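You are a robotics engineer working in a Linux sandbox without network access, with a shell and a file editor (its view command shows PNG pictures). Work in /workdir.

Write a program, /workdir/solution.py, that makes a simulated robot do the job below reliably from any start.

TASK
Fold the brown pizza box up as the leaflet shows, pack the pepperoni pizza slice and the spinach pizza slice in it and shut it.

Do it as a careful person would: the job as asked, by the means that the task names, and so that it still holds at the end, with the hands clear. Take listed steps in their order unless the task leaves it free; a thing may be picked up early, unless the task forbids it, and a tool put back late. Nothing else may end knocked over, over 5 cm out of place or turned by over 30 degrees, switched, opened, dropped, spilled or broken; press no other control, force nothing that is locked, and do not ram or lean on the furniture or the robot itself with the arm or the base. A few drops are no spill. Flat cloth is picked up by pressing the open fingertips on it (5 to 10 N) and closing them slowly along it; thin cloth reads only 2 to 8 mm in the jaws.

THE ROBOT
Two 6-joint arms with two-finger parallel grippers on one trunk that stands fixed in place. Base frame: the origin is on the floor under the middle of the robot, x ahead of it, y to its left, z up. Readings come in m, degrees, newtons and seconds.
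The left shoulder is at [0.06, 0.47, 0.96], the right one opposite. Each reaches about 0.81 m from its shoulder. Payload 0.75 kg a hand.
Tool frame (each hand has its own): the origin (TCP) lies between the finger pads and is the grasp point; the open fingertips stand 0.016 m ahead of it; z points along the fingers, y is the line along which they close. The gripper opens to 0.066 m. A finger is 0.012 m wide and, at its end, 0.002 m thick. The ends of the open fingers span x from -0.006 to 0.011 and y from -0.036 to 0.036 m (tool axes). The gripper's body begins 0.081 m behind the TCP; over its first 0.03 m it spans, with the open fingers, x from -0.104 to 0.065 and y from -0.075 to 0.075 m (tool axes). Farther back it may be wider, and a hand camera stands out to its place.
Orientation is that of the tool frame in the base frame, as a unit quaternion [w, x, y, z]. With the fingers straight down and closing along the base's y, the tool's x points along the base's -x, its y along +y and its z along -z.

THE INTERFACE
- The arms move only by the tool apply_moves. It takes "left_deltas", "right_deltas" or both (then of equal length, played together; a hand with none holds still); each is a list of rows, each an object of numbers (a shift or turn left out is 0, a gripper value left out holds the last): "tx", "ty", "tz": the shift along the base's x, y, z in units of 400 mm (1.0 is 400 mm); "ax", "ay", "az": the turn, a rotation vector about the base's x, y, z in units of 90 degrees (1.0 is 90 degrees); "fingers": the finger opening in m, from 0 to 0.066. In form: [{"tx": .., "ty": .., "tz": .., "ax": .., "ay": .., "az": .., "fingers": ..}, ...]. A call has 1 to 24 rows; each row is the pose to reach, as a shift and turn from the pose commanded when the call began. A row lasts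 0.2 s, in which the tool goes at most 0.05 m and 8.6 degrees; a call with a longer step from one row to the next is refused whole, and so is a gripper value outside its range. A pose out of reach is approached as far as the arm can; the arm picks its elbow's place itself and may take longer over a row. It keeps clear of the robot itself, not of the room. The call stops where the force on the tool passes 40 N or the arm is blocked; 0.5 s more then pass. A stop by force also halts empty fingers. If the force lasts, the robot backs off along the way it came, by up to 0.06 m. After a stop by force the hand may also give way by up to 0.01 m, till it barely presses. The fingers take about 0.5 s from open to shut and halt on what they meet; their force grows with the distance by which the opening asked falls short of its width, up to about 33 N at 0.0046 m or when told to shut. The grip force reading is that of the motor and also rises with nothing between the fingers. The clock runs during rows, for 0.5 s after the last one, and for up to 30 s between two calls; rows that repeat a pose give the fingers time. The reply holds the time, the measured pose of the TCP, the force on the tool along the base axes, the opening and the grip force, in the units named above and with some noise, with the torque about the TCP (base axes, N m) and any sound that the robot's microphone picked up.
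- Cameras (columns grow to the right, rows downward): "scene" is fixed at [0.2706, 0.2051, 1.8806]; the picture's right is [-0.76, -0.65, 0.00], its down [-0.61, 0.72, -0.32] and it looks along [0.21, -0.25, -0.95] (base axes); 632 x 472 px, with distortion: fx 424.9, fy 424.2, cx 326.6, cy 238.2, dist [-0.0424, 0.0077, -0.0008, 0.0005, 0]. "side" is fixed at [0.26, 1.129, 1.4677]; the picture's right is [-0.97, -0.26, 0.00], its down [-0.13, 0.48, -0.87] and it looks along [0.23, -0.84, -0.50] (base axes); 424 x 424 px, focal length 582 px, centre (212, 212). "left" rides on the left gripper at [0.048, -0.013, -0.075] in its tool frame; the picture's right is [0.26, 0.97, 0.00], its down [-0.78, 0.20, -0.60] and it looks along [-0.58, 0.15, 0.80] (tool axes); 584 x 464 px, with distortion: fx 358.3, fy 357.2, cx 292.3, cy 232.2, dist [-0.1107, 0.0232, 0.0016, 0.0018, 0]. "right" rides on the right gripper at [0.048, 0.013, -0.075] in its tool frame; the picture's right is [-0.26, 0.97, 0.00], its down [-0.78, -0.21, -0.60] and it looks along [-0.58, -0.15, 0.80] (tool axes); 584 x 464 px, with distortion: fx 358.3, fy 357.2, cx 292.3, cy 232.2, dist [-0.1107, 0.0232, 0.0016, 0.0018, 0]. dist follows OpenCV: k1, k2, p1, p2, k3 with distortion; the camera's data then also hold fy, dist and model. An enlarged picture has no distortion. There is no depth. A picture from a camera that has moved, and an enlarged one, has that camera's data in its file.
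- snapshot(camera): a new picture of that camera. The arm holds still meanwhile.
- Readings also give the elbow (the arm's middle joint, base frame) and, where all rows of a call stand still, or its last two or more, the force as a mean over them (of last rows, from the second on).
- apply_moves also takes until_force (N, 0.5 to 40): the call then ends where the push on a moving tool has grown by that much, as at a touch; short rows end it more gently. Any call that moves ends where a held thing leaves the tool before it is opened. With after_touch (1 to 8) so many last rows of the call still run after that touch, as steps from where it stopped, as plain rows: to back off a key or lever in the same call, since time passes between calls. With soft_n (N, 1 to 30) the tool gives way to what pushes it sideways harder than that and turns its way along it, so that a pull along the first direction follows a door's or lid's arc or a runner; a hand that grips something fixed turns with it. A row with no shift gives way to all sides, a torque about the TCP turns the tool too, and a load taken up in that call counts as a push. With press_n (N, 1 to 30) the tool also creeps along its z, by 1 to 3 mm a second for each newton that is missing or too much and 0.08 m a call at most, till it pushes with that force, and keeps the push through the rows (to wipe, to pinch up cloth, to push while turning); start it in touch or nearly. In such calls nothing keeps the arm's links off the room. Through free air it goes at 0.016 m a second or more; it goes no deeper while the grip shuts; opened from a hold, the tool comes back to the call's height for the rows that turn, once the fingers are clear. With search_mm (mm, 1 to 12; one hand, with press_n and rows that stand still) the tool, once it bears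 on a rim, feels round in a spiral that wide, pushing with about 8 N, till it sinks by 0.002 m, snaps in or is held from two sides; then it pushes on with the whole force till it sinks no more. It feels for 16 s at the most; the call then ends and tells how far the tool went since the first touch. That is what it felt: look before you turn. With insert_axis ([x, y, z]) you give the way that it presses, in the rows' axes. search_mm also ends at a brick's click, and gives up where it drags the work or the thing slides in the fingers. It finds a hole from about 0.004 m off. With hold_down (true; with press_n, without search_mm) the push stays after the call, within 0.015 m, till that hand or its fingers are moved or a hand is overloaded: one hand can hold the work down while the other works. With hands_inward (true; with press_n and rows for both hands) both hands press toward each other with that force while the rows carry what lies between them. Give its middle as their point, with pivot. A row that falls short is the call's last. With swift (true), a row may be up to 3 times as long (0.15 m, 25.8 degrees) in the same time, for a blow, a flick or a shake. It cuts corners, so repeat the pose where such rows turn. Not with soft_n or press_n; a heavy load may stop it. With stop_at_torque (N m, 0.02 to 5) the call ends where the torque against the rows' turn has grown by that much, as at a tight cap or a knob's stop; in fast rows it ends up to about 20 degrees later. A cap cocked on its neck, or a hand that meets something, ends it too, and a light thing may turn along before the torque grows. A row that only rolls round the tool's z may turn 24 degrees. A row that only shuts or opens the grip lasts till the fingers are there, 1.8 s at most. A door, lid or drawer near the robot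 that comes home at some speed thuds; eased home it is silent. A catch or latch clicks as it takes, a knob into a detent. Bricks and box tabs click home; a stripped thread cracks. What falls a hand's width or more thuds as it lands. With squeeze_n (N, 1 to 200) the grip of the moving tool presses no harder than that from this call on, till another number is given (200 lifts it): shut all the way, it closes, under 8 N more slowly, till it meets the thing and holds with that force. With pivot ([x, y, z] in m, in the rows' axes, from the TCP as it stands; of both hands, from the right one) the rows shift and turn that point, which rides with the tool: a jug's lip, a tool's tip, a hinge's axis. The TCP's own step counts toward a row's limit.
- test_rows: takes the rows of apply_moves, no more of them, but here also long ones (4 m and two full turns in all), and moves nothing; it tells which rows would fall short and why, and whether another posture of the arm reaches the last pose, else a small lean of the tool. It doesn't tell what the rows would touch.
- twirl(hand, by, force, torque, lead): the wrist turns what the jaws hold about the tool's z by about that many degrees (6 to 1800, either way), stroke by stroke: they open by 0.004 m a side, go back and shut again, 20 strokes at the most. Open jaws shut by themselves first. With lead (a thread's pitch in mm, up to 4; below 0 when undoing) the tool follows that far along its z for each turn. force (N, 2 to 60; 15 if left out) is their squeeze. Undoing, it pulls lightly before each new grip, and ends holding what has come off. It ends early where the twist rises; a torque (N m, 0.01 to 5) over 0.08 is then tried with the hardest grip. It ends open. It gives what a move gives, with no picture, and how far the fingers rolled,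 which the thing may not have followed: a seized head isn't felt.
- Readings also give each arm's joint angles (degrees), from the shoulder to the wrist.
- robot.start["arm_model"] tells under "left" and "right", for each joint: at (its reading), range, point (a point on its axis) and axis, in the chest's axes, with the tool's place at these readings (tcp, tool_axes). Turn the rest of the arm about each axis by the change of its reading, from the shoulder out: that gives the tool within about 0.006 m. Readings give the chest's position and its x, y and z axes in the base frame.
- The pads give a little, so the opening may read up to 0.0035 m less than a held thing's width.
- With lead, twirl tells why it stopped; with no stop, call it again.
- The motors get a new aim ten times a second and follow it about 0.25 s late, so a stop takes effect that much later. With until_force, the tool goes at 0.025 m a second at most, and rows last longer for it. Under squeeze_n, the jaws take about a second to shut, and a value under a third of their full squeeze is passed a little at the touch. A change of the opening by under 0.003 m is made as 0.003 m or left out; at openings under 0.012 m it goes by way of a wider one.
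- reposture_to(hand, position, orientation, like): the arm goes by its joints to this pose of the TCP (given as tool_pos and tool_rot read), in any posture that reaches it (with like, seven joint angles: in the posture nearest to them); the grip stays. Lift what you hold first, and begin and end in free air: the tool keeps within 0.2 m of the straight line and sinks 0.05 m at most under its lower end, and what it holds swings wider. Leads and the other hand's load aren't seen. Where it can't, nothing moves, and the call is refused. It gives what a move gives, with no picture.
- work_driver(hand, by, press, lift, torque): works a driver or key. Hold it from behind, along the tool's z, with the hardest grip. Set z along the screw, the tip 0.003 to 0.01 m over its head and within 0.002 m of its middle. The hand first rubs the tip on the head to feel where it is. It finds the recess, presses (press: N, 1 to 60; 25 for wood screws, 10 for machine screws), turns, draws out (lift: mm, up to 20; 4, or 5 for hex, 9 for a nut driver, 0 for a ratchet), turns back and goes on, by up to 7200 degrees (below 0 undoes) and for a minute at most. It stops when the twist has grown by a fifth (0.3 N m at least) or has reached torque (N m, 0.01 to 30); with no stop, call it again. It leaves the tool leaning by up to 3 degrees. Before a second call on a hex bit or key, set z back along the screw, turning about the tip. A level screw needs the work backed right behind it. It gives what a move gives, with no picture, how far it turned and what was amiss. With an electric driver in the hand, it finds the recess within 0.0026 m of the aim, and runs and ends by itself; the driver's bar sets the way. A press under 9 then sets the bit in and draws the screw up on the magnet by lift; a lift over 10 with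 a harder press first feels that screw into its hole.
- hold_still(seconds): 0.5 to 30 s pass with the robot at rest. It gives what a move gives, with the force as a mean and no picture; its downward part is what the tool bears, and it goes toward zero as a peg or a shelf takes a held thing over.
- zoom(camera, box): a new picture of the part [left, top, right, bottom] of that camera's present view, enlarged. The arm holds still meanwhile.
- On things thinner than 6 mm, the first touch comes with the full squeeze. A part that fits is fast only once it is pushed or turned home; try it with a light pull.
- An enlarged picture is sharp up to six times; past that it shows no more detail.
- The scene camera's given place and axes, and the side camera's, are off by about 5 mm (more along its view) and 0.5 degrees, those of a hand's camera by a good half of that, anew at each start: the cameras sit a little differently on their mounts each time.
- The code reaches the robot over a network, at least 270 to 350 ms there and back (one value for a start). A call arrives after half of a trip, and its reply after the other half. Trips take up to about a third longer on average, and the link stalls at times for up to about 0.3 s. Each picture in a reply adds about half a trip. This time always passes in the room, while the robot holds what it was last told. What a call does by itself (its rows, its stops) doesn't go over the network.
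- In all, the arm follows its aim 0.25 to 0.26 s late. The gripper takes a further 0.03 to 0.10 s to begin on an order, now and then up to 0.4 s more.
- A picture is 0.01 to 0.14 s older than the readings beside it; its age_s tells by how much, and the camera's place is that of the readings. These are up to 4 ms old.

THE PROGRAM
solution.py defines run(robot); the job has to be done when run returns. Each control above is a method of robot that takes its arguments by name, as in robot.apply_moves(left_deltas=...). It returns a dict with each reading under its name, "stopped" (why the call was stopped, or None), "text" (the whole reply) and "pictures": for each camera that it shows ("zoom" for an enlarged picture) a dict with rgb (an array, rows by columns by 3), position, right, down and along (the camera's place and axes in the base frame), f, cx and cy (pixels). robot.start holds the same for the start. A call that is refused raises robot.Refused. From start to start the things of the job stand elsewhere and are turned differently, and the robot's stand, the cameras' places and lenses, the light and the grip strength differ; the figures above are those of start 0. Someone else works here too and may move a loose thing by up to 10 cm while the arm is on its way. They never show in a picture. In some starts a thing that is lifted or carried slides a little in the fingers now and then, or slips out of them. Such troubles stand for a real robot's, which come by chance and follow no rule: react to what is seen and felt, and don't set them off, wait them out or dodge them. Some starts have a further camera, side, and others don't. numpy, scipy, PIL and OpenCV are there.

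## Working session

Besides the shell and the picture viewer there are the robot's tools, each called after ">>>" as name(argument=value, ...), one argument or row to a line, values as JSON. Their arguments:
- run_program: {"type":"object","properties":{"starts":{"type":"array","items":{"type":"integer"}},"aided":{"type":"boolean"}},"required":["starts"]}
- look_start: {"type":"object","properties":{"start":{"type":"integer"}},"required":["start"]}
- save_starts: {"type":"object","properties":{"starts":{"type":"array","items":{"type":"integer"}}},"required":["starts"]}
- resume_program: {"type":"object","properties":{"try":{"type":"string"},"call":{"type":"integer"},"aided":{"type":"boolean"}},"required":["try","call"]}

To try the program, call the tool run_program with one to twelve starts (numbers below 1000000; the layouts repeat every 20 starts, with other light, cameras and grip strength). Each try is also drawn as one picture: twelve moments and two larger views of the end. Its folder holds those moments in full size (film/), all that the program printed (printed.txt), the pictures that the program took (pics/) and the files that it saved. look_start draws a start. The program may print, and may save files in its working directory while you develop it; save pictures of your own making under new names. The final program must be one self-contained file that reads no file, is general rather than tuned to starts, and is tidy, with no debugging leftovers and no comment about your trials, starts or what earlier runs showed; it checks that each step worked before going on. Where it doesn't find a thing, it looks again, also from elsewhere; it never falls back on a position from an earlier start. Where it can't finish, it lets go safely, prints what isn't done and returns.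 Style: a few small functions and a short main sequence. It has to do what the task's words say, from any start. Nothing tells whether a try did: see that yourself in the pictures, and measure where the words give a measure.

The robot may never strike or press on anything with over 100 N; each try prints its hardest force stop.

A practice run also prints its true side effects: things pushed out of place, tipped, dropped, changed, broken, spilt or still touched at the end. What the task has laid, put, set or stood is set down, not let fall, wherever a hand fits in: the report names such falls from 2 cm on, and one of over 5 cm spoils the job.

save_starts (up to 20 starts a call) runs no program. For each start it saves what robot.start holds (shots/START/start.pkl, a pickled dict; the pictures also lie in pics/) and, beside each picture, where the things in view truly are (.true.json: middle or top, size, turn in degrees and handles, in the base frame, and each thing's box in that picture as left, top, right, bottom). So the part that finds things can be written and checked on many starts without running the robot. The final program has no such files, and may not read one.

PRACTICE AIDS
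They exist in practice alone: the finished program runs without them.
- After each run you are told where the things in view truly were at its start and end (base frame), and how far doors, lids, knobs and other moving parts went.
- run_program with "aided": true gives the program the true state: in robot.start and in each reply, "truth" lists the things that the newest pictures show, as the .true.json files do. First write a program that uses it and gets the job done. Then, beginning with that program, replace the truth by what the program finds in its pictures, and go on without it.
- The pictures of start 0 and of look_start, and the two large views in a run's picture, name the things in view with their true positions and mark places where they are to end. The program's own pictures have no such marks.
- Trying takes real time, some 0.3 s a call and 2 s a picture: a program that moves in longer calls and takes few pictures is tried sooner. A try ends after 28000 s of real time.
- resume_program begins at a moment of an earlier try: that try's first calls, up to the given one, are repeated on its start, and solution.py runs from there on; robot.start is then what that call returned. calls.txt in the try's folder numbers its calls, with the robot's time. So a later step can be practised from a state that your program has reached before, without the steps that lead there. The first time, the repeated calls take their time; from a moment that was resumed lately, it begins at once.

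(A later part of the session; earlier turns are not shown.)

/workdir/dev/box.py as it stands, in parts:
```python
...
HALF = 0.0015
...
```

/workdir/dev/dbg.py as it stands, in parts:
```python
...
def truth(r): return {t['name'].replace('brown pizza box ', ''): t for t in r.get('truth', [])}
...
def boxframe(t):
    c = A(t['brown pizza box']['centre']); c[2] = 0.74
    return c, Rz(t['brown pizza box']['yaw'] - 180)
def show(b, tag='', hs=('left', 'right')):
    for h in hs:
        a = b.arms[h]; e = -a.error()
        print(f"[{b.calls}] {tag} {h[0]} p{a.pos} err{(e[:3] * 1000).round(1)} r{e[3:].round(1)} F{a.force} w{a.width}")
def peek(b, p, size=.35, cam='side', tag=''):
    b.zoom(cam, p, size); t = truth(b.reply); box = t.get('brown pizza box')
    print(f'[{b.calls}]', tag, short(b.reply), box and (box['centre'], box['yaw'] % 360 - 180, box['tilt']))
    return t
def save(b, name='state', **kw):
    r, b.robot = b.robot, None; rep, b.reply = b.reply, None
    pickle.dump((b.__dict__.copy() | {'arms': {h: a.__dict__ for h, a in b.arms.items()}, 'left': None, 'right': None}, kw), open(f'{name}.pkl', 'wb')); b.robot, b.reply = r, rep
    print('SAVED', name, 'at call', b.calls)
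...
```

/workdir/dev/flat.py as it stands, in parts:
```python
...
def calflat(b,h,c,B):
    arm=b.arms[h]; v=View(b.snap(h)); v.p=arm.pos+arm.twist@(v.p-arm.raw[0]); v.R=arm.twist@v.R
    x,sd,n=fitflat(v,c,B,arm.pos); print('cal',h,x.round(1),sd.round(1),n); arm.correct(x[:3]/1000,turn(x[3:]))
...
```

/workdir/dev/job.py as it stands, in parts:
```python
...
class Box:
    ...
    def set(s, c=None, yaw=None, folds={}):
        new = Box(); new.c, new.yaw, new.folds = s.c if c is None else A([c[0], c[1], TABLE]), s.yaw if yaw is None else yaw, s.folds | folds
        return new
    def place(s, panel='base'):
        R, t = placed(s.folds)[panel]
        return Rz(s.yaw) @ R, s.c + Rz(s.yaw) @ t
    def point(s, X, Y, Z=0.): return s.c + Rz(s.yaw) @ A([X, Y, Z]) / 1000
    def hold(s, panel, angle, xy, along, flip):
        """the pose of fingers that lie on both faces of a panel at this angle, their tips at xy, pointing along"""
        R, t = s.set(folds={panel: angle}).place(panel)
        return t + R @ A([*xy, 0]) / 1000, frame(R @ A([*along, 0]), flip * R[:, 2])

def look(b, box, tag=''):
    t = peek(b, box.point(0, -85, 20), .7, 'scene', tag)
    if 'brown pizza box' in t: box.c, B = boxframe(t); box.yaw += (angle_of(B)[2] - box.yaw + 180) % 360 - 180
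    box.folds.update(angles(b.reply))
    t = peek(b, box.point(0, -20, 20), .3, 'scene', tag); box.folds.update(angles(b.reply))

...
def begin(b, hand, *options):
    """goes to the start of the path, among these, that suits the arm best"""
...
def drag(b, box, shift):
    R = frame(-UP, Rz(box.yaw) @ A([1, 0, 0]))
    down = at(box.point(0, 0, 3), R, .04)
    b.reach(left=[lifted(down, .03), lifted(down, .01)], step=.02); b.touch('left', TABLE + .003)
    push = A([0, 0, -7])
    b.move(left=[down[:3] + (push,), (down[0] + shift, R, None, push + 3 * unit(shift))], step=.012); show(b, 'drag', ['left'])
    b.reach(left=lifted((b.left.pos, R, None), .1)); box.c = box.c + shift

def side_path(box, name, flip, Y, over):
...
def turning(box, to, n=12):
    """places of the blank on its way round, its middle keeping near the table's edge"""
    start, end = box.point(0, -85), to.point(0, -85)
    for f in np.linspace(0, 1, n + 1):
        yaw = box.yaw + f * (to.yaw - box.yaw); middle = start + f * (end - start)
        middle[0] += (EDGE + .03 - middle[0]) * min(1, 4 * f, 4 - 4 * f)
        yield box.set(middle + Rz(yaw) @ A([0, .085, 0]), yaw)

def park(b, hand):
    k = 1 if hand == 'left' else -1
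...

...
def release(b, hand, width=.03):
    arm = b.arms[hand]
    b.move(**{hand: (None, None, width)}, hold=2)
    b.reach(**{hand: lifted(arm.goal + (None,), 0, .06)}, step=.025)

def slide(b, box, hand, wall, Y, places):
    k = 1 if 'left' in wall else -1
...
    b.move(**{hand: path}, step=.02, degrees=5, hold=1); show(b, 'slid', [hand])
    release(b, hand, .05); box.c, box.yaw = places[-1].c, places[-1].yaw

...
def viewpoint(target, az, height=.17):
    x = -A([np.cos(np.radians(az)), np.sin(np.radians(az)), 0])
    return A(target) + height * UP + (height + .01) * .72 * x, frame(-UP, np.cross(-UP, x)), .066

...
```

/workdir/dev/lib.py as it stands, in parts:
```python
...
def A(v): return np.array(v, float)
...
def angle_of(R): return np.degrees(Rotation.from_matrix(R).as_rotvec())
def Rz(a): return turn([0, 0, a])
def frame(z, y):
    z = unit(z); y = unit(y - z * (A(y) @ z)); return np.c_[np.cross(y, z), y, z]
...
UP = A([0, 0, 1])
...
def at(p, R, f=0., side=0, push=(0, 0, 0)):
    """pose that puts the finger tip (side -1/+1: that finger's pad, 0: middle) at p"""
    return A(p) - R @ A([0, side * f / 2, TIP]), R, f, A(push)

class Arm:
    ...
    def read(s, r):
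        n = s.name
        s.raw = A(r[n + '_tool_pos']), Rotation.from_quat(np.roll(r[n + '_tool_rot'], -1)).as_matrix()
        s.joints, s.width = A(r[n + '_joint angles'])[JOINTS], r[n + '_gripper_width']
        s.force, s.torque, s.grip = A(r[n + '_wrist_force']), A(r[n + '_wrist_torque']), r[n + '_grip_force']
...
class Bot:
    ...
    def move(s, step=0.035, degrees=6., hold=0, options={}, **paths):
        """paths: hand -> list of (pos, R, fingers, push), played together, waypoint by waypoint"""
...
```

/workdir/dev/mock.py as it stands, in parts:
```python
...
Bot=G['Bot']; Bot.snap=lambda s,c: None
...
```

```bash
cd /workdir && cat dev/job.py dev/flat.py dev/mk.sh dev/mock.py dev/mont.py dev/l.sh
```

```text
EDGE = 0.35
CLEAR = 0.88
class Box:
    def __init__(s): s.c, s.yaw, s.folds = A([0, 0, TABLE]), 0., {n: 0. for n in PANELS if n != 'base'}
    def set(s, c=None, yaw=None, folds={}):
        new = Box(); new.c, new.yaw, new.folds = s.c if c is None else A([c[0], c[1], TABLE]), s.yaw if yaw is None else yaw, s.folds | folds
        return new
    def place(s, panel='base'):
        R, t = placed(s.folds)[panel]
        return Rz(s.yaw) @ R, s.c + Rz(s.yaw) @ t
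    def point(s, X, Y, Z=0.): return s.c + Rz(s.yaw) @ A([X, Y, Z]) / 1000
    def hold(s, panel, angle, xy, along, flip):
        """the pose of fingers that lie on both faces of a panel at this angle, their tips at xy, pointing along"""
        R, t = s.set(folds={panel: angle}).place(panel)
        return t + R @ A([*xy, 0]) / 1000, frame(R @ A([*along, 0]), flip * R[:, 2])

def look(b, box, tag=''):
    t = peek(b, box.point(0, -85, 20), .7, 'scene', tag)
    if 'brown pizza box' in t: box.c, B = boxframe(t); box.yaw += (angle_of(B)[2] - box.yaw + 180) % 360 - 180
    box.folds.update(angles(b.reply))
    t = peek(b, box.point(0, -20, 20), .3, 'scene', tag); box.folds.update(angles(b.reply))

def lifted(pose, dz, back=0.): return (pose[0] + dz * UP - back * pose[1][:, 2],) + tuple(pose[1:3]) + (np.zeros(3),)

def begin(b, hand, *options):
    """goes to the start of the path, among these, that suits the arm best"""
    arm = b.arms[hand]
    options = [[lifted(path[0], max(0, CLEAR - path[0][0][2]))] + path for path in options]
    if arm.pos[2] < CLEAR - .005: b.reach(**{hand: (arm.pos + (CLEAR - arm.pos[2]) * UP,)})
    (score, joints), k = max(((arm.posture(path), k) for k, path in enumerate(options)), key=lambda x: x[0][0])
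    if score < 1: print('posture', hand, k, round(score, 2))
    if joints is None: raise Failed('out of reach')
    b.travel(hand, options[k][0], joints)
    return k

def drag(b, box, shift):
    R = frame(-UP, Rz(box.yaw) @ A([1, 0, 0]))
    down = at(box.point(0, 0, 3), R, .04)
    b.reach(left=[lifted(down, .03), lifted(down, .01)], step=.02); b.touch('left', TABLE + .003)
    push = A([0, 0, -7])
    b.move(left=[down[:3] + (push,), (down[0] + shift, R, None, push + 3 * unit(shift))], step=.012); show(b, 'drag', ['left'])
    b.reach(left=lifted((b.left.pos, R, None), .1)); box.c = box.c + shift

def side_path(box, name, flip, Y, over):
    k = 1 if 'left' in name else -1
    grip = lambda a, X=97.5: box.hold(name, a, (k * X, Y), (-k, 0), flip)
    R = grip(45)[1]
    outside = box.point(k * 149, Y)
    approach = [at(outside + z * UP, grip(a)[1], .06, -flip) for z, a in ((.07, 70), (.015, 62), (-.012, 58))]
    closing = [at(grip(a, 139.6)[0] + .042 * R[:, 2] - flip * gap * R[:, 1], R, w, -flip) for a, w, gap in ((0, .06, .008), (0, .046, .002), (8, .036, .002), (16, .026, .002), (26, .015, .002))] + [at(*grip(45))]
    return approach, closing, [at(*grip(a)) for a in np.linspace(45, over, 12)]

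def fold_side(b, box, name, Y=-40, over=140, places=[]):
    j = 1 if 'left' in name else -1
    paths = [side_path(box, name, flip, Y, over) + ([at(*place.hold(name, 90, (j * 97.5, Y), (-j, 0), flip)) for place in [box] + places],) for flip in (1, -1)]
    k = begin(b, 'left', *(sum(p, []) for p in paths)); approach, closing, bending, sliding = paths[k]
    b.reach(left=approach[1]); show(b, '', ['left'])
    b.move(left=approach[2:] + closing[:1], step=.012); show(b, '', ['left']); b.snap('left')
    b.move(left=closing, step=.004, hold=3, options=dict(squeeze_n=24)); show(b, 'shut', ['left']); peek(b, closing[0][0], .3)
    b.move(left=bending, degrees=4, hold=2); show(b, 'bent', ['left']); peek(b, closing[0][0], .3)
    b.move(left=sliding, step=.02, degrees=5); release(b, 'left', .04); box.folds[name] = .58 * over
    if places: box.c, box.yaw = places[-1].c, places[-1].yaw

def turning(box, to, n=12):
    """places of the blank on its way round, its middle keeping near the table's edge"""
    start, end = box.point(0, -85), to.point(0, -85)
    for f in np.linspace(0, 1, n + 1):
        yaw = box.yaw + f * (to.yaw - box.yaw); middle = start + f * (end - start)
        middle[0] += (EDGE + .03 - middle[0]) * min(1, 4 * f, 4 - 4 * f)
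        yield box.set(middle + Rz(yaw) @ A([0, .085, 0]), yaw)

def park(b, hand):
    k = 1 if hand == 'left' else -1
    begin(b, hand, [(A([.3, k * .6, 1.]), DOWN, None)])

def grasp(b, hand, squeeze, *options, aside=np.zeros(3)):
    """takes a panel between the fingers, at the first pose of the path that suits the arm best, and returns the rest of it"""
    k = begin(b, hand, *([lifted(path[0], 0, .07)] + path for path in options)); path = options[k]
    down = path[0][0] + aside, path[0][1], .056
    b.reach(**{hand: lifted(down, 0, .05)}); b.snap(hand)
    if not b.move(**{hand: [down, path[0][:2]]}, step=.02): raise Failed('blocked')
    show(b, 'down', [hand])
    b.move(**{hand: (None, None, 0.)}, options=dict(squeeze_n=squeeze), hold=4); show(b, 'shut', [hand])
    return path[1:]

def release(b, hand, width=.03):
    arm = b.arms[hand]
    b.move(**{hand: (None, None, width)}, hold=2)
    b.reach(**{hand: lifted(arm.goal + (None,), 0, .06)}, step=.025)

def slide(b, box, hand, wall, Y, places):
    k = 1 if 'left' in wall else -1
    path = grasp(b, hand, 24, *([at(*place.hold(wall, a, (k * 108, Y), (-k, 0), flip)) for a, place in [(82, box)] + [(96, p) for p in places]] for flip in (1, -1)))
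    b.move(**{hand: path}, step=.02, degrees=5, hold=1); show(b, 'slid', [hand])
    release(b, hand, .05); box.c, box.yaw = places[-1].c, places[-1].yaw

def fold_ear(b, box, hand, ear, over=150):
    k, j = 1 if 'left' in ear else -1, 1 if 'front' in ear else -1
    folds = box.folds; box = box.set(folds={ear.split()[0] + ' side': 88})
    angles = [box.folds[ear]] + list(np.linspace(box.folds[ear] + 5, over, 15)) + list(np.linspace(over, .58 * over, 5))
    path = grasp(b, hand, 24, *([at(*box.hold(ear, a, (k * 118, j * 130), (-k, 0), flip)) for a in angles] for flip in (1, -1)), aside=Rz(box.yaw) @ A([k * .011, 0, 0]))
    b.move(**{hand: path[:15]}, degrees=6, hold=2); show(b, 'bent', [hand]); peek(b, path[0][0], .4)
    b.move(**{hand: path[15:]}, degrees=6)
    release(b, hand, .02); folds[ear] = .58 * over

def viewpoint(target, az, height=.17):
    x = -A([np.cos(np.radians(az)), np.sin(np.radians(az)), 0])
    return A(target) + height * UP + (height + .01) * .72 * x, frame(-UP, np.cross(-UP, x)), .066

def both_ways(path):
    return path, [(p, R @ Rz(180), *rest) for p, R, *rest in path]

def press(b, hand, point, R, width, force, flips=2):
    """holds the card down with the fingertips"""
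    down = at(point, R, width)
    paths = both_ways([lifted(down, .07), lifted(down, .015), down])[:flips]
    path = paths[begin(b, hand, *paths)]
    b.move(**{hand: path[:2]}); b.move(**{hand: [path[2], path[2][:3] + (-force * UP,)]}, step=.008); show(b, 'press', [hand])

def let_go(b, hand):
    arm = b.arms[hand]
    b.move(**{hand: [arm.goal + (None, np.zeros(3)), lifted(arm.goal + (None,), .08)]}, step=.025)

def lean(box, az, el, across=True):
    """fingers that point toward this bearing on the box, side by side or one over the other"""
    z = Rz(box.yaw) @ tilt(az, el); y = Rz(box.yaw + az) @ A([0, 1, 0])
    return frame(z, y if across else np.cross(y, z))

def raise_front(b, box, X=0):
    def path(flip):
        grip = lambda a, Y=122: box.hold('front wall', a, (X, Y), (0, -1), flip)
        R = grip(37)[1]
        approach = [at(box.point(X, 208, z), grip(a)[1], .06, -flip) for z, a in ((70, 70), (15, 62), (-10, 58))]
        approach += [at(box.point(X, 170, -38), grip(45)[1], .066, -flip)]
        closing = [at(grip(a, 197)[0] + .075 * R[:, 2] - flip * gap * R[:, 1], R, w, -flip) for a, w, gap in ((0, .066, .003), (7, .052, .002), (14, .04, .002), (21, .028, .002), (29, .015, .002))] + [at(*grip(37))]
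        return approach, closing, [at(*grip(a)) for a in np.linspace(37, 91, 8)]
    paths = [path(1), path(-1)]
    approach, closing, bending = paths[begin(b, 'right', *(sum(p, []) for p in paths))]
    b.move(right=approach[:2]); show(b, '', ['right']); b.snap('right')
    b.move(right=approach[2:] + closing[:1], step=.012); show(b, '', ['right']); b.snap('right')
    b.move(right=closing, step=.004, hold=3, options=dict(squeeze_n=24)); show(b, 'shut', ['right']); peek(b, closing[0][0], .3, 'scene')
    b.move(right=bending, degrees=4, hold=2); show(b, 'bent', ['right']); peek(b, closing[0][0], .3); b.snap('right')
    b.move(right=bending[2], degrees=5)
    b.move(right=(None, None, .03), hold=2); b.move(right=lifted(b.right.goal + (None,), 0, .095), step=.025)

def roll_over(b, box, X=-20):
    press(b, 'left', box.point(X, -50, 3), lean(box, 90, 72) @ Rz(180), .036, 10, 1)
    def path(flip):
        def pose(point, el, gap):
            return at(point, lean(box, -90, el, False) @ Rz(90 - 90 * flip), gap / 1000, flip * side)
        rising = [pose(box.point(X, 208, 32), 65, 60)] + [pose(box.point(X, 98 + 100 * np.cos(a), 100 * np.sin(a) - 22), 65, 60) for a in np.radians([35, 50, 65, 80, 90])]
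        def face(a):
            R, t = box.set(folds={'front wall': 90, 'wall top': min(a, 90), 'inner wall': max(a - 90, 0)}).place('inner wall')
            return t + R @ A([X, 184, -1.5 - 2 * (a < 70)]) / 1000
        return [lifted(rising[0], .07)] + rising, [pose(face(a), el, gap) for a, el, gap in ((20, 65, 60), (40, 65, 60), (60, 65, 60), (75, 65, 57), (90, 65, 52), (105, 67, 47), (120, 70, 42), (135, 75, 35), (150, 80, 27), (165, 86, 18), (180, 90, 10))]
    side = np.sign(lean(box, -90, 65, False)[:, 1] @ Rz(box.yaw) @ A([0, -1, 0]))
    paths = [path(1), path(-1)]
    rising, rolling = paths[begin(b, 'right', *(p + q for p, q in paths))]
    b.move(right=rising[:2]); b.snap('right')
    b.move(right=rising[2:4], step=.012); peek(b, box.point(0, 90, 40), .3); b.move(right=rising[4:], step=.012); show(b); peek(b, box.point(0, 90, 40), .3)
    for i in range(0, 11, 2): b.move(right=rolling[i:i + 2], step=.005); show(b, str(i), ['right']); peek(b, box.point(0, 90, 40), .3)
    b.move(right=(None, None, 0.), options=dict(squeeze_n=30), hold=4); show(b, 'pinched'); peek(b, box.point(0, 90, 40), .3)
    let_go(b, 'left')
    release(b, 'right', .03)
P0=np.vstack([RIM[n][0] for n in RIM])+[0,0,.003]; N0=np.vstack([RIM[n][1] for n in RIM])
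def fitflat(v,c,B,pivot):
    im=gaussian_filter(v.rgb.astype(float),(.8,.8,0)); r,g,b=im[...,0],im[...,1],im[...,2]
    S=2*r-g-.5*b; green=(g>1.12*r)&(g>25); brown=(r>1.08*g)&(r>70)
    P=c+P0@B.T; N=N0@B.T; x=np.zeros(6)
    def pose(x):
        Q=turn(x[3:]); return Q@v.R,pivot+Q@(v.p-pivot)+x[:3]/1000
    for rng in (45,35,25,18,12,8,5,4,3):
        R,p=pose(x); u=v.project(P,R,p); t=v.project(P+.001*np.cross([0,0,1],N),R,p)-u; n=np.c_[t[:,1],-t[:,0]]; n/=np.linalg.norm(n,axis=1)[:,None]+1e-9
        n*=np.sign(((v.project(P+.001*N,R,p)-u)*n).sum(1))[:,None]
        ok=((P-p)@R[:,2]>.03)&(u>3).all(1)&(u<[580,460]).all(1)
        d=np.arange(-rng-8,rng+8.1,.5); L=u[:,None]+d[:,None]*n[:,None]
        get=lambda I,o=1: map_coordinates(I.astype(float),[L[...,1],L[...,0]],order=o)
        s=get(S); G=(np.roll(s,2,1)-np.roll(s,-2,1))*(np.roll(get(brown,0),6,1))*np.maximum(np.roll(get(green,0),-8,1),np.roll(get(green,0),-15,1)); G[:,:16]=0; G[:,-16:]=0
        k=(G*np.exp(-(d/rng)**2/2)).argmax(1); ok&=G[np.arange(len(k)),k]>25
        tg=u+d[k][:,None]*n
        f=lambda x: np.r_[((v.project(P[ok],*pose(x))-tg[ok])*n[ok]).sum(1),x[:3]/8*rng/4,x[3:]/4*rng/4]
        sol=least_squares(f,x,loss='cauchy',f_scale=rng/4); x=sol.x
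    sd=np.sqrt(np.diag(np.linalg.inv(sol.jac.T@sol.jac)))
    return x,sd,ok.sum()
def calflat(b,h,c,B):
    arm=b.arms[h]; v=View(b.snap(h)); v.p=arm.pos+arm.twist@(v.p-arm.raw[0]); v.R=arm.twist@v.R
    x,sd,n=fitflat(v,c,B,arm.pos); print('cal',h,x.round(1),sd.round(1),n); arm.correct(x[:3]/1000,turn(x[3:]))
def check(arm,path,q=None):
    q=arm.q if q is None else q; Q=[]; last=arm.goal
    for w in path:
        n=int(np.ceil(rows_needed(last,w,.03,5)))
        for f in np.arange(1,n+1)/n:
            p,R=between(last,w,f); q,m=arm.solve(p-arm.shift,arm.twist.T@R,q)
        Q.append(np.r_[q,m*1000]); last=w
    return A(Q).round(0)
#!/bin/bash
# mk.sh [-s RUN/state.pkl] files... -> solution.py
cd /workdir; blob=""
if [ "$1" = "-s" ]; then f=$(ls runs/$2*/$3.pkl | tail -1); blob=$(python3 -c "import base64,zlib;print('BLOB='+repr(base64.b64encode(zlib.compress(open('$f','rb').read())).decode()))"); shift 3; fi
( cat dev/dbg.py dev/lib.py dev/box.py; echo "$blob"; cat "$@" ) > solution.py; python3 -m py_compile solution.py
#!/usr/bin/env python3
"""kinematic dry run of solution.py (look/peek are no-ops)"""
import os,sys,pickle,builtins,numpy as np
os.chdir('/tmp'); G={'__name__':'sol'}; exec(open('/workdir/solution.py').read(),G)
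from scipy.spatial.transform import Rotation
quiet=len(sys.argv)>1 and sys.argv[1]=='q'
G['print']=lambda *a: None if quiet and not str(a[0]).startswith('posture') else builtins.print(*a)
G['look']=lambda *a,**k: None; G['peek']=lambda *a,**k: {}; G['save']=lambda *a,**k: None; G['show']=lambda *a,**k: None
for n in ('sight','calflat','jlog','probe'): G[n]=lambda *a,**k: None
Bot=G['Bot']; Bot.snap=lambda s,c: None
Bot.touch=lambda s,*a,**k: None
def call(s,name,**k):
    s.calls+=1; s.reply={'stopped':None,'text':''}
    for h,a in s.arms.items():
        if name=='reposture_to' and k['hand']==h:
            a.raw=np.array(k['position']),Rotation.from_quat(np.roll(k['orientation'],-1)).as_matrix(); a.joints=np.delete(k['like'],2)
        if h+'_deltas' in k:
            a.raw=a.goal[0]-a.shift,a.twist.T@a.goal[1]; a.joints=a.q; a.width=max(a.fingers,.002)
    return s.reply
Bot.call=call
Arm=G['Arm']; cmd=Arm.command
PARTS=np.array([(x,y,z) for z in(-.081,-.111) for x,y in((.02,.075),(-.02,.075),(.02,-.075),(-.02,-.075),(-.104,.025),(-.104,-.025))]+[(.062,0,-.065),(0,.05,0),(0,-.05,0)]+[(.035*c,.035*d,-.2) for c,d in((1,0),(-1,0),(0,1),(0,-1))])
seen=set()
def command(s,p,R,push):
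    P=p+PARTS@R.T; d=np.maximum(P[:,0]-.18,P[:,2]-.835).min()
    if d<.012 and (k:=(s.name,round(d*200))) not in seen: seen.add(k); builtins.print('NEAR SLAB',s.name,p,round(d*1000))
    return cmd(s,p,R,push)
Arm.command=command
import json
class R: start=pickle.load(open('/workdir/shots/12/start.pkl','rb'))|{'truth':json.load(open('/workdir/shots/12/pics/000_scene.true.json'))['things']}
G['run'](R); builtins.print('mock ok')
#!/usr/bin/env python3
"""mont.py RUN [cols] [scale] pattern... -> pics/m.png"""
import sys,glob,os
from PIL import Image,ImageDraw
run=sorted(glob.glob(f'/workdir/runs/{sys.argv[1]}*'))[-1] if sys.argv[1]!='last' else sorted(glob.glob('/workdir/runs/*'),key=os.path.getmtime)[-1]
cols=int(sys.argv[2]); w=int(sys.argv[3])
fs=[]
for p in sys.argv[4:] or ['pics/*']:
    fs+=[f for f in sorted(glob.glob(f'{run}/{p}.png')) if '000_' not in f]
fs=sorted(set(fs))
h=w*3//4; rows=-(-len(fs)//cols)
W=Image.new('RGB',(w*cols,h*rows))
for i,f in enumerate(fs):
    m=Image.open(f).convert('RGB'); k=min(w/m.width,h/m.height); m=m.resize((int(m.width*k),int(m.height*k)),Image.LANCZOS)
    d=ImageDraw.Draw(m); d.rectangle([0,0,90,12],fill=0); d.text((2,0),os.path.basename(f)[:-4],fill=(255,255,0))
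    W.paste(m,(w*(i%cols),h*(i//cols)))
W.save('/workdir/pics/m.png'); print(run,len(fs))
#!/bin/bash
cd /workdir; d=$(ls -dt runs/* | head -1); f=$(find $d -name log.txt); cat $f
```

```bash
cd /workdir && cat dev/e13.py dev/e15.py dev/e16.py dev/off.py; cat runs/028_start12/log.txt | cut -c1-220; ls start0/pics; cat start0/pics/000_scene.true.json 2>/dev/null | head -c 5000
```

```text
def probe(b,h,poses):
    a=b.arms[h]; p0,R0=a.cmd
    for p,R in poses:
        t=b.call('test_rows',**{h+'_deltas':[dict(zip(('tx','ty','tz','ax','ay','az'),np.r_[(q-p0)/.4,angle_of(R@R0.T)/90].tolist())) for q in (A([.36,p[1],.9]),A([.36,p[1],p[2]]),A(p))]})['text']
        print('PROBE',p,R[:,0].round(1),t[:260])
def run(robot):
    b=Bot(robot); box=Box(); t=truth(robot.start); box.c,B=boxframe(t); box.yaw=angle_of(B)[2]
    begin(b,'right',[viewpoint(box.point(0,-230),90)]); calflat(b,'right',box.c,B)
    park(b,'right')
    begin(b,'left',[viewpoint(box.point(0,0),-90)]); calflat(b,'left',box.c,B)
    probe(b,'left',[((.15,.2,.70),frame(-UP,A(y))) for y in ((1,0,0),(0,1,0),(0,-1,0))]+[((.15,y,.79),frame(-UP,A((1,0,0)))) for y in (.1,.3)])
    begin(b,'left',[at(box.point(0,0,60),frame(-UP,Rz(box.yaw)@A([1,0,0])),.04)])
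    drag(b,box,A([.44-box.c[0],0,0])); look(b,box)
    fold_side(b,box,'right side'); look(b,box)
    slide(b,box,'left','right side',-50,list(turning(box,box.set((.44,.12),-182),14)))
    park(b,'left'); look(b,box); save(b,'s3',box=box.__dict__)
    fold_side(b,box,'left side',Y=-50,places=[box.set((.42,.09),-195),box.set((.39,.085),-215)])
    park(b,'left'); look(b,box); save(b,'s4',box=box.__dict__)
    fold_ear(b,box,'left','right back ear'); look(b,box)
    fold_ear(b,box,'left','left back ear'); park(b,'left'); look(b,box); save(b,'s5',box=box.__dict__)
    fold_ear(b,box,'right','right front ear'); look(b,box)
    fold_ear(b,box,'right','left front ear'); park(b,'right'); look(b,box); save(b,'s6',box=box.__dict__)
def run(robot):
    b,k=restore(robot,BLOB); box=Box(); box.__dict__=k['box']
    press(b,'right',box.point(-50,110,3),lean(box,-90,62),0.,5)
    fold_ear(b,box,'left','right back ear',152)
    fold_ear(b,box,'left','left back ear',152); let_go(b,'right')
    press(b,'left',box.point(0,-230,3),lean(box,90,75),0.,5)
    fold_ear(b,box,'right','right front ear',152)
    fold_ear(b,box,'right','left front ear',152); let_go(b,'left'); look(b,box); save(b,'s6',box=box.__dict__)
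    raise_front(b,box); park(b,'right'); look(b,box); save(b,'s7',box=box.__dict__)
def run(robot):
    b,k=restore(robot,BLOB); box=Box(); box.__dict__=k['box']
    roll_over(b,box); park(b,'right'); park(b,'left'); look(b,box); save(b,'s8',box=box.__dict__)
import os,sys,glob
_d=os.getcwd(); os.chdir('/tmp')
exec(open('/workdir/dev/dbg.py').read()); exec(open('/workdir/dev/lib.py').read()); exec(open('/workdir/dev/box.py').read())
os.chdir(_d); print=builtins.print
def load(f):
    f=f[:-4] if f.endswith('.png') else f
    pic=json.load(open(f+'.json')); pic['rgb']=cv2.imread(f+'.png')[...,::-1]; return pic
def mont(ims,cols,w,name='/workdir/pics/m.png'):
    h=w*3//4; W=np.zeros((h*-(-len(ims)//cols),w*cols,3),'u1')
    for i,m in enumerate(ims):
        k=min(w/m.shape[1],h/m.shape[0]); m=cv2.resize(m,None,fx=k,fy=k,interpolation=cv2.INTER_AREA if k<1 else cv2.INTER_CUBIC)[:h,:w]
        W[h*(i//cols):h*(i//cols)+m.shape[0],w*(i%cols):w*(i%cols)+m.shape[1]]=m
    cv2.imwrite(name,W[...,::-1])
[172] press l p[0.4423 0.1299 0.7588] err[-0.4 -0.3  0.6] r[-0.1  0.3  0.2] F[-0.7  2.6 20.1] w0.0365
[178]  fw=53.4 iw=1.1 lbe=81.4 lfe=82.7 ls=70.8 rbe=81.6 rfe=74.4 rlw=0.8 rs=71.5 wt=1.0 ([0.398, 0.095, 0.741], 147.0, 0)
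[179]  l p[0.4428 0.1303 0.7587] err[0.1 0.1 0.5] r[-0.1  0.3  0.3] F[-1.8  1.4 20.1] w0.0365
[179]  r p[ 0.34   -0.0273  0.8193] err[-0.9 -0.7 -0.5] r[-0.2  0.3  0.3] F[-6.6 -9.3  1.3] w0.0598
[180]  fw=90.4 iw=2.9 lbe=81.4 lfe=90.9 ls=70.1 rbe=81.6 rfe=90.8 rlw=0.8 rs=70.9 wt=3.5 ([0.398, 0.095, 0.741], 147.0, 0)
[181] 0 r p[ 0.3539 -0.0064  0.8242] err[-0.1 -0.1  0.3] r[-0.3  0.3  0.1] F[ -7.5 -11.5   3. ] w0.0596
[182]  fw=99.1 iw=10.6 lbe=81.4 lfe=120.7 ls=68.3 rbe=81.6 rfe=122.5 rlw=0.8 rs=69.2 wt=12.9 ([0.398, 0.095, 0.741], 147.0, 0)
[183] 2 r p[0.3651 0.0109 0.81  ] err[2.2 3.5 6.3] r[ 0.6 -0.5  0.1] F[-6.  -8.9  6.9] w0.0567
[184]  fw=106.4 iw=12.7 lbe=81.4 lfe=142.8 ls=64.3 rbe=81.6 rfe=146.0 rlw=0.8 rs=65.7 wt=30.4 ([0.398, 0.095, 0.741], 147.0, 0)
[185] 4 r p[0.37   0.0187 0.7994] err[ 4.   6.5 11.2] r[ 1.2 -1.   0.4] F[-1.9 -4.1  7.3] w0.0475
[186]  fw=107.4 iw=12.5 lbe=81.4 lfe=146.7 ls=62.9 rbe=81.6 rfe=147.3 rlw=0.8 rs=64.1 wt=50.5 ([0.398, 0.095, 0.741], 147.0, 0)
[187] 6 r p[0.3692 0.0193 0.7914] err[ 3.7  7.9 12.9] r[ 1.5 -1.2  0.3] F[-3.9 -4.   7.2] w0.0353
[188]  fw=108.6 iw=10.6 lbe=81.4 lfe=161.2 ls=62.0 rbe=81.6 rfe=161.4 rlw=0.8 rs=62.2 wt=75.2 ([0.398, 0.095, 0.741], 147.0, 0)
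[189] 8 r p[0.3658 0.0172 0.7874] err[ 2.   8.5 13.6] r[ 1.8 -1.   0.2] F[-4.5 -5.7  9.6] w0.0189
[190]  fw=109.9 iw=5.4 lbe=81.4 lfe=171.4 ls=60.2 rbe=81.6 rfe=171.4 rlw=0.8 rs=60.4 wt=115.3 ([0.398, 0.095, 0.741], 147.0, 0)
[191] 10 r p[0.3641 0.0153 0.789 ] err[ 2.1  9.4 16. ] r[ 1.8 -1.1  0.3] F[ 3.5  7.1 15.2] w0.0155
[192]  fw=104.8 lbe=81.4 lfe=170.3 ls=60.2 rbe=81.6 rfe=170.3 rlw=0.8 rs=60.4 wt=127.1 ([0.398, 0.095, 0.741], 147.0, 0)
[193] pinched l p[0.443  0.1305 0.7588] err[0.3 0.3 0.6] r[-0.3  0.3  0.4] F[-0.9  1.1 20.8] w0.0365
[193] pinched r p[0.3629 0.0134 0.7893] err[ 0.9  7.5 16.3] r[ 1.5 -0.9  0.1] F[-2.2 -0.7 18. ] w0.0137
[194]  fw=102.0 iw=-7.0 lbe=81.4 lfe=169.5 ls=60.2 rbe=81.5 rfe=169.6 rlw=0.8 rs=60.4 wt=137.3 ([0.398, 0.095, 0.741], 147.0, 0)
[202]  lbe=80.9 llw=0.7 ([0.402, 0.098, 0.741], 148.0, 0)
[203]  lbe=80.9 llw=0.7 ([0.402, 0.098, 0.741], 148.0, 0)
SAVED s8 at call 203
000_left.json
000_left.png
000_right.json
000_right.png
000_scene.json
000_scene.png
000_side.json
000_side.png
```

View /workdir/start0/pics/000_scene.png

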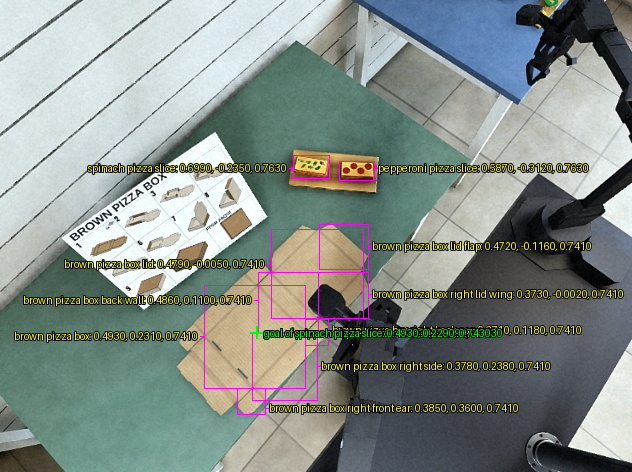

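View /workdir/pics/m.png

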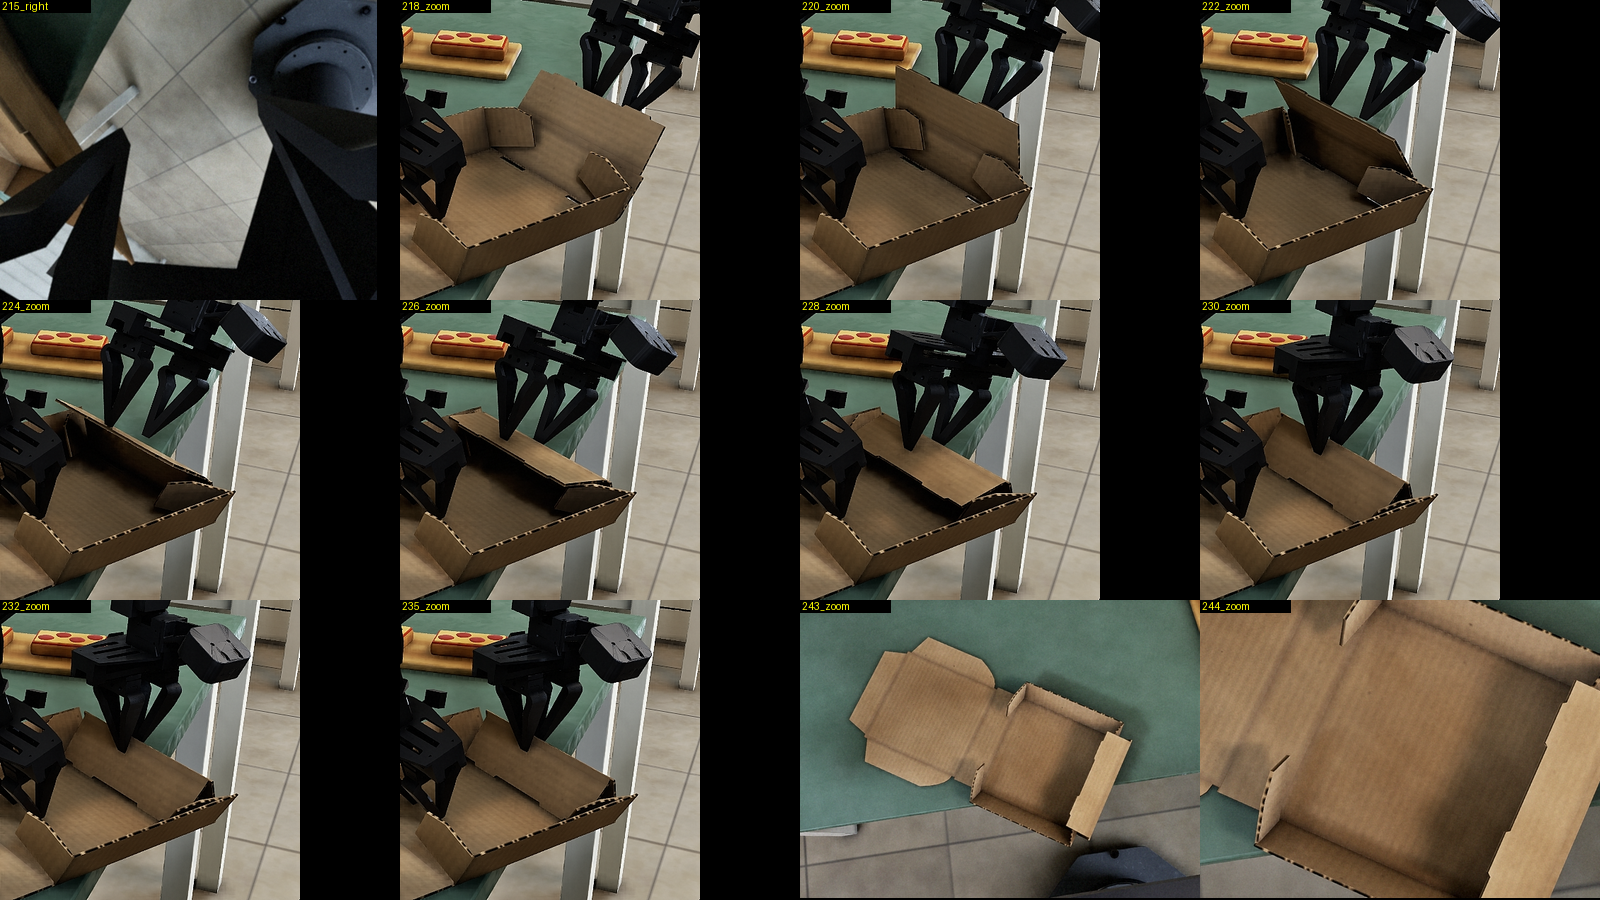

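```bash
cd /workdir
python3 - <<'EOF'
s=open('dev/job.py').read()
old=s[s.index("def fold_side("):s.index("def turning(")]
new='''def flat_path(box, name, flip, Y):
    k = 1 if 'left' in name else -1
    grip = lambda a: box.hold(name, a, (k * 123, Y), (-k, 0), flip)
    def roll(a, tool, w, force):
        p, R = grip(a)
        return at(p - flip * HALF * R[:, 1], grip(tool)[1], w, -flip, -force * UP)
    return ([at(*grip(a)) for a in (75, 95, 115, 135)],
            [roll(*r) for r in ((140, 130, .013, 2), (148, 122, .017, 3), (156, 114, .021, 5), (164, 107, .025, 6), (173, 102, .028, 8))],
            [roll(a, min(a, 102), .028, 0) for a in (160, 145, 130, 115, 100, 88)])

def fold_side(b, box, name, Y=-40, over=130, places=[]):
    j = 1 if 'left' in name else -1
    end = ([box] + places)[-1]
    paths = [side_path(box, name, flip, Y, over) + ([at(*place.hold(name, 80, (j * 97.5, Y), (-j, 0), flip)) for place in [box] + places],) + flat_path(end, name, flip, Y) for flip in (1, -1)]
    k = begin(b, 'left', *(sum(p, []) for p in paths)); approach, closing, bending, sliding, tilting, rolling, back = paths[k]
    b.reach(left=approach[1]); show(b, '', ['left'])
    b.move(left=approach[2:] + closing[:1], step=.012); show(b, '', ['left'])
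    b.move(left=closing, step=.004, hold=3, options=dict(squeeze_n=24)); show(b, 'shut', ['left'])
    b.move(left=bending, degrees=5, hold=1); show(b, 'bent', ['left']); peek(b, closing[0][0], .3)
    b.move(left=sliding, step=.02, degrees=5)
    b.move(left=(None, None, .016), hold=2); b.move(left=tilting[0][:2], step=.01, hold=1); b.move(left=(None, None, 0.), hold=4); peek(b, tilting[0][0], .3)
    b.move(left=tilting, degrees=5); peek(b, tilting[0][0], .3)
    b.move(left=rolling[:3], degrees=4, step=.004); show(b, 'roll', ['left']); peek(b, tilting[0][0], .3)
    b.move(left=rolling[3:], degrees=4, step=.004, hold=2); show(b, 'flat', ['left']); peek(b, tilting[0][0], .3)
    b.move(left=back, step=.01); peek(b, tilting[0][0], .3)
    release(b, 'left', .04); box.folds[name] = 98
    box.c, box.yaw = end.c, end.yaw

'''
s=s.replace(old,new).replace("[(82, box)] + [(96, p)","[(96, box)] + [(96, p)")
open('dev/job.py','w').write(s)
EOF
cat > dev/e17.py <<'EOF'
def run(robot):
    b=Bot(robot); box=Box(); t=truth(robot.start); box.c,B=boxframe(t); box.yaw=angle_of(B)[2]
    begin(b,'right',[viewpoint(box.point(0,-230),90)]); calflat(b,'right',box.c,B)
    park(b,'right')
    begin(b,'left',[viewpoint(box.point(0,0),-90)]); calflat(b,'left',box.c,B)
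    begin(b,'left',[at(box.point(0,0,60),frame(-UP,Rz(box.yaw)@A([1,0,0])),.04)])
    drag(b,box,A([.44-box.c[0],0,0])); look(b,box)
    fold_side(b,box,'right side'); look(b,box)
    slide(b,box,'left','right side',-50,list(turning(box,box.set((.44,.12),-182),14)))
    park(b,'left'); look(b,box); save(b,'s3',box=box.__dict__)
    fold_side(b,box,'left side',Y=-50,places=[box.set((.42,.09),-195),box.set((.39,.085),-215)])
    park(b,'left'); look(b,box); save(b,'s4',box=box.__dict__)
EOF
dev/mk.sh dev/flat.py dev/job.py dev/e17.py && python3 dev/mock.py q
```

```text
posture left 0 0.88
NEAR SLAB left [0.31   0.1927 0.7746] 10
NEAR SLAB left [0.3087 0.1927 0.7575] 6
posture left 0 0.87
mock ok
```

>>> run_program(
  starts=[12],
  aided=true,
)

```text
start 12: the program crashed; ended at 97 s after 54 calls; force stops 0; side effects: none; picture: runs/029_start12/film.png
truly, at the start (base frame, m): brown pizza box middle [0.466, 0.235, 0.741], turned -179.0 degrees; pepperoni pizza slice middle [0.537, -0.281, 0.763], turned -80.0 degrees; brown pizza box inside top [0.466, 0.233, 0.743], turned -179.0 degrees; spinach pizza slice middle [0.672, -0.264, 0.763], turned -87.0 degrees; brown pizza box right back ear middle [0.354, 0.111, 0.741], turned to 0.0 degrees (shut 90.0, open 0.0); brown pizza box right side middle [0.35, 0.232, 0.741], turned to 0.0 degrees (shut 90.0, open 0.0); brown pizza box back wall middle [0.469, 0.114, 0.741], turned to -0.0 degrees (shut 90.0, open 0.0); brown pizza box right lid wing middle [0.366, -0.008, 0.741], turned to 0.0 degrees (shut 90.0, open 0.0); brown pizza box lid middle [0.472, -0.002, 0.741], turned to 0.0 degrees (shut 90.0, open 0.0); brown pizza box right front ear middle [0.347, 0.354, 0.741], turned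 to -0.0 degrees (shut 90.0, open 0.0); brown pizza box left back ear middle [0.584, 0.117, 0.741], turned to 0.0 degrees (shut 90.0, open 0.0); brown pizza box front wall middle [0.463, 0.355, 0.741], turned to -0.0 degrees (shut 90.0, open 0.0); brown pizza box left side middle [0.582, 0.237, 0.741], turned to 0.0 degrees (shut 90.0, open 0.0); brown pizza box wall top middle [0.462, 0.383, 0.741], turned to -0.0 degrees (shut 90.0, open 0.0); brown pizza box left lid wing middle [0.578, -0.002, 0.741], turned to 0.0 degrees (shut 90.0, open 0.0); brown pizza box lid flap middle [0.475, -0.113, 0.741], turned to 0.0 degrees (shut 90.0, open 0.0)
truly, at the end (base frame, m): brown pizza box middle [0.437, 0.117, 0.742], turned -1.0 degrees; pepperoni pizza slice middle [0.537, -0.281, 0.763], turned -80.0 degrees; brown pizza box inside top [0.437, 0.118, 0.743], turned -1.0 degrees; spinach pizza slice middle [0.672, -0.264, 0.763], turned -87.0 degrees; brown pizza box lid flap middle [0.442, 0.464, 0.742], turned to 0.0 degrees (shut 90.0, open 0.0); brown pizza box left lid wing middle [0.335, 0.358, 0.742], turned to 0.3 degrees (shut 90.0, open 0.0); brown pizza box lid middle [0.44, 0.353, 0.741], turned to 0.0 degrees (shut 90.0, open 0.0); brown pizza box right lid wing middle [0.546, 0.355, 0.742], turned to 0.1 degrees (shut 90.0, open 0.0); brown pizza box left back ear middle [0.323, 0.238, 0.742], turned to 0.2 degrees (shut 90.0, open 0.0)
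truly, parts that move: brown pizza box right back ear turns from 90 (shut) to 0 (open) degrees: 0 at the start, -15.5 to 0.1 on the way, -4.8 at the end; brown pizza box right side turns from 90 (shut) to 0 (open) degrees: 0 at the start, 0 to 144 on the way, 83.2 at the end; brown pizza box back wall turns from 90 (shut) to 0 (open) degrees: -0 at the start, -1.1 to 0.8 on the way, -0 at the end; brown pizza box right lid wing turns from 90 (shut) to 0 (open) degrees: 0 at the start, 0 to 0.1 on the way, 0.1 at the end; brown pizza box lid turns from 90 (shut) to 0 (open) degrees: 0 at the start, -1.4 to 0 on the way, 0 at the end; brown pizza box right front ear turns from 90 (shut) to 0 (open) degrees: -0 at the start, -15.3 to -0 on the way, -4.6 at the end; brown pizza box left back ear turns from 90 (shut) to 0 (open) degrees: 0 at the start, 0 to 0.2 on the way, 0.2 at the end; brown pizza box front wall turns from 90 (shut) to 0 (open) degrees: -0 at the start, -0 to 0.2 on the way, 0.2 at the end
Traceback (most recent call last):
  File "solution.py", line 492, in run
    fold_side(b,box,'left side',Y=-50,places=[box.set((.42,.09),-195),box.set((.39,.085),-215)])
    ~~~~~~~~~^^^^^^^^^^^^^^^^^^^^^^^^^^^^^^^^^^^^^^^^^^^^^^^^^^^^^^^^^^^^^^^^^^^^^^^^^^^^^^^^^^^
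  File "solution.py", line 367, in fold_side
    k = begin(b, 'left', *(sum(p, []) for p in paths)); approach, closing, bending, sliding, tilting, rolling, back = paths[k]
  File "solution.py", line 332, in begin
    if joints is None: raise Failed('out of reach')
                       ^^^^^^^^^^^^^^^^^^^^^^^^^^^^
<run_path>.Failed: out of reach
```

```bash
cd /workdir && dev/l.sh | cut -c1-200; python3 dev/mont.py last 4 400 'pics/*zoom'
```

```text
cal right [-0.5 -3.9 -4.1 -2.3 -1.2 -0.2] [0.5 0.3 0.4 0.1 0.2 0.1] 168
cal left [ 2.  -2.2  0.1  0.3 -1.  -1.7] [0.6 0.4 0.9 0.1 0.1 0.1] 197
touch left [-0.5 -0.4  0.   1.9  4.8] off 0.2
[13] drag l p[0.4391 0.2382 0.759 ] err[-0.9  3.2 -0. ] r[ 0.2 -0.1 -0.2] F[11.  -4.9  3.7] w0.0403
[15]   ([0.442, 0.237, 0.741], 3.0, 0)
[16]   ([0.442, 0.237, 0.741], 3.0, 0)
posture left 0 0.95
[19]  l p[0.3133 0.1897 0.783 ] err[-0.9 -0.5 -0.2] r[-0.   0.1  0. ] F[ 1.3 -1.8  2.6] w0.0601
[20]  l p[0.3385 0.1919 0.7384] err[-0.1  0.4 -0.3] r[-0.1  0.3  0.2] F[-2.3  5.4  6. ] w0.0601
[21] shut l p[0.3379 0.1916 0.7595] err[0.7 0.1 2.4] r[ 0.1 -0.2 -0.1] F[ 0.  -1.9 -3.5] w0.0025
[22] bent l p[0.3679 0.1897 0.7624] err[ 1.1 -3.3  4. ] r[-0.6 -0.2  0.1] F[-7.6  4.3  9. ] w0.0023
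[23]  rs=127.4 ([0.439, 0.236, 0.741], 2.0, 0)
[28]  rs=73.9 ([0.44, 0.236, 0.741], 3.0, 0)
[30]  rs=134.4 ([0.437, 0.238, 0.741], 3.0, 0)
[31] roll l p[0.3936 0.1918 0.772 ] err[-3.3 -2.8  6. ] r[-0.2  0.6 -0.3] F[ 4.3 -3.1 10.9] w0.0223
[32]  rbe=-4.9 rfe=-4.9 rs=139.0 ([0.443, 0.236, 0.741], 3.0, 0)
[33] flat l p[0.3983 0.1907 0.7717] err[-2.4 -4.1 12.1] r[-0.6 -0.1 -0.4] F[-0.4 -1.5 21.6] w0.0267
[34]  rbe=-15.5 rfe=-15.3 rs=144.0 ([0.447, 0.234, 0.741], 3.0, 0)
[36]  rbe=-4.8 rfe=-4.6 rs=83.2 ([0.459, 0.236, 0.741], 2.0, 0)
[39]  rbe=-4.8 rfe=-4.6 rs=83.2 ([0.459, 0.236, 0.741], 2.0, 0)
[40]  rbe=-4.8 rfe=-4.6 rs=83.2 ([0.459, 0.236, 0.741], 2.0, 0)
[45] down l p[0.3729 0.1834 0.7736] err[ 0.2  0.4 -0.2] r[-0.1  0.1  0.2] F[ 2.9 -1.2  4. ] w0.0561
[46] shut l p[0.372  0.1831 0.7725] err[-0.7  0.1 -1.3] r[ 0.  -0.1 -0.2] F[ 1.  -0.8  2.5] w0.0082
[48] slid l p[0.5294 0.1678 0.7733] err[-0.4  0.9 -0.5] r[0.2 0.3 0.5] F[-13.5   8.8   2. ] w0.0021
[53]   ([0.437, 0.117, 0.742], 179.0, 0)
[54]   ([0.437, 0.117, 0.742], 179.0, 0)
SAVED s3 at call 54
posture left 0 -inf
/workdir/runs/029_start12 12
```

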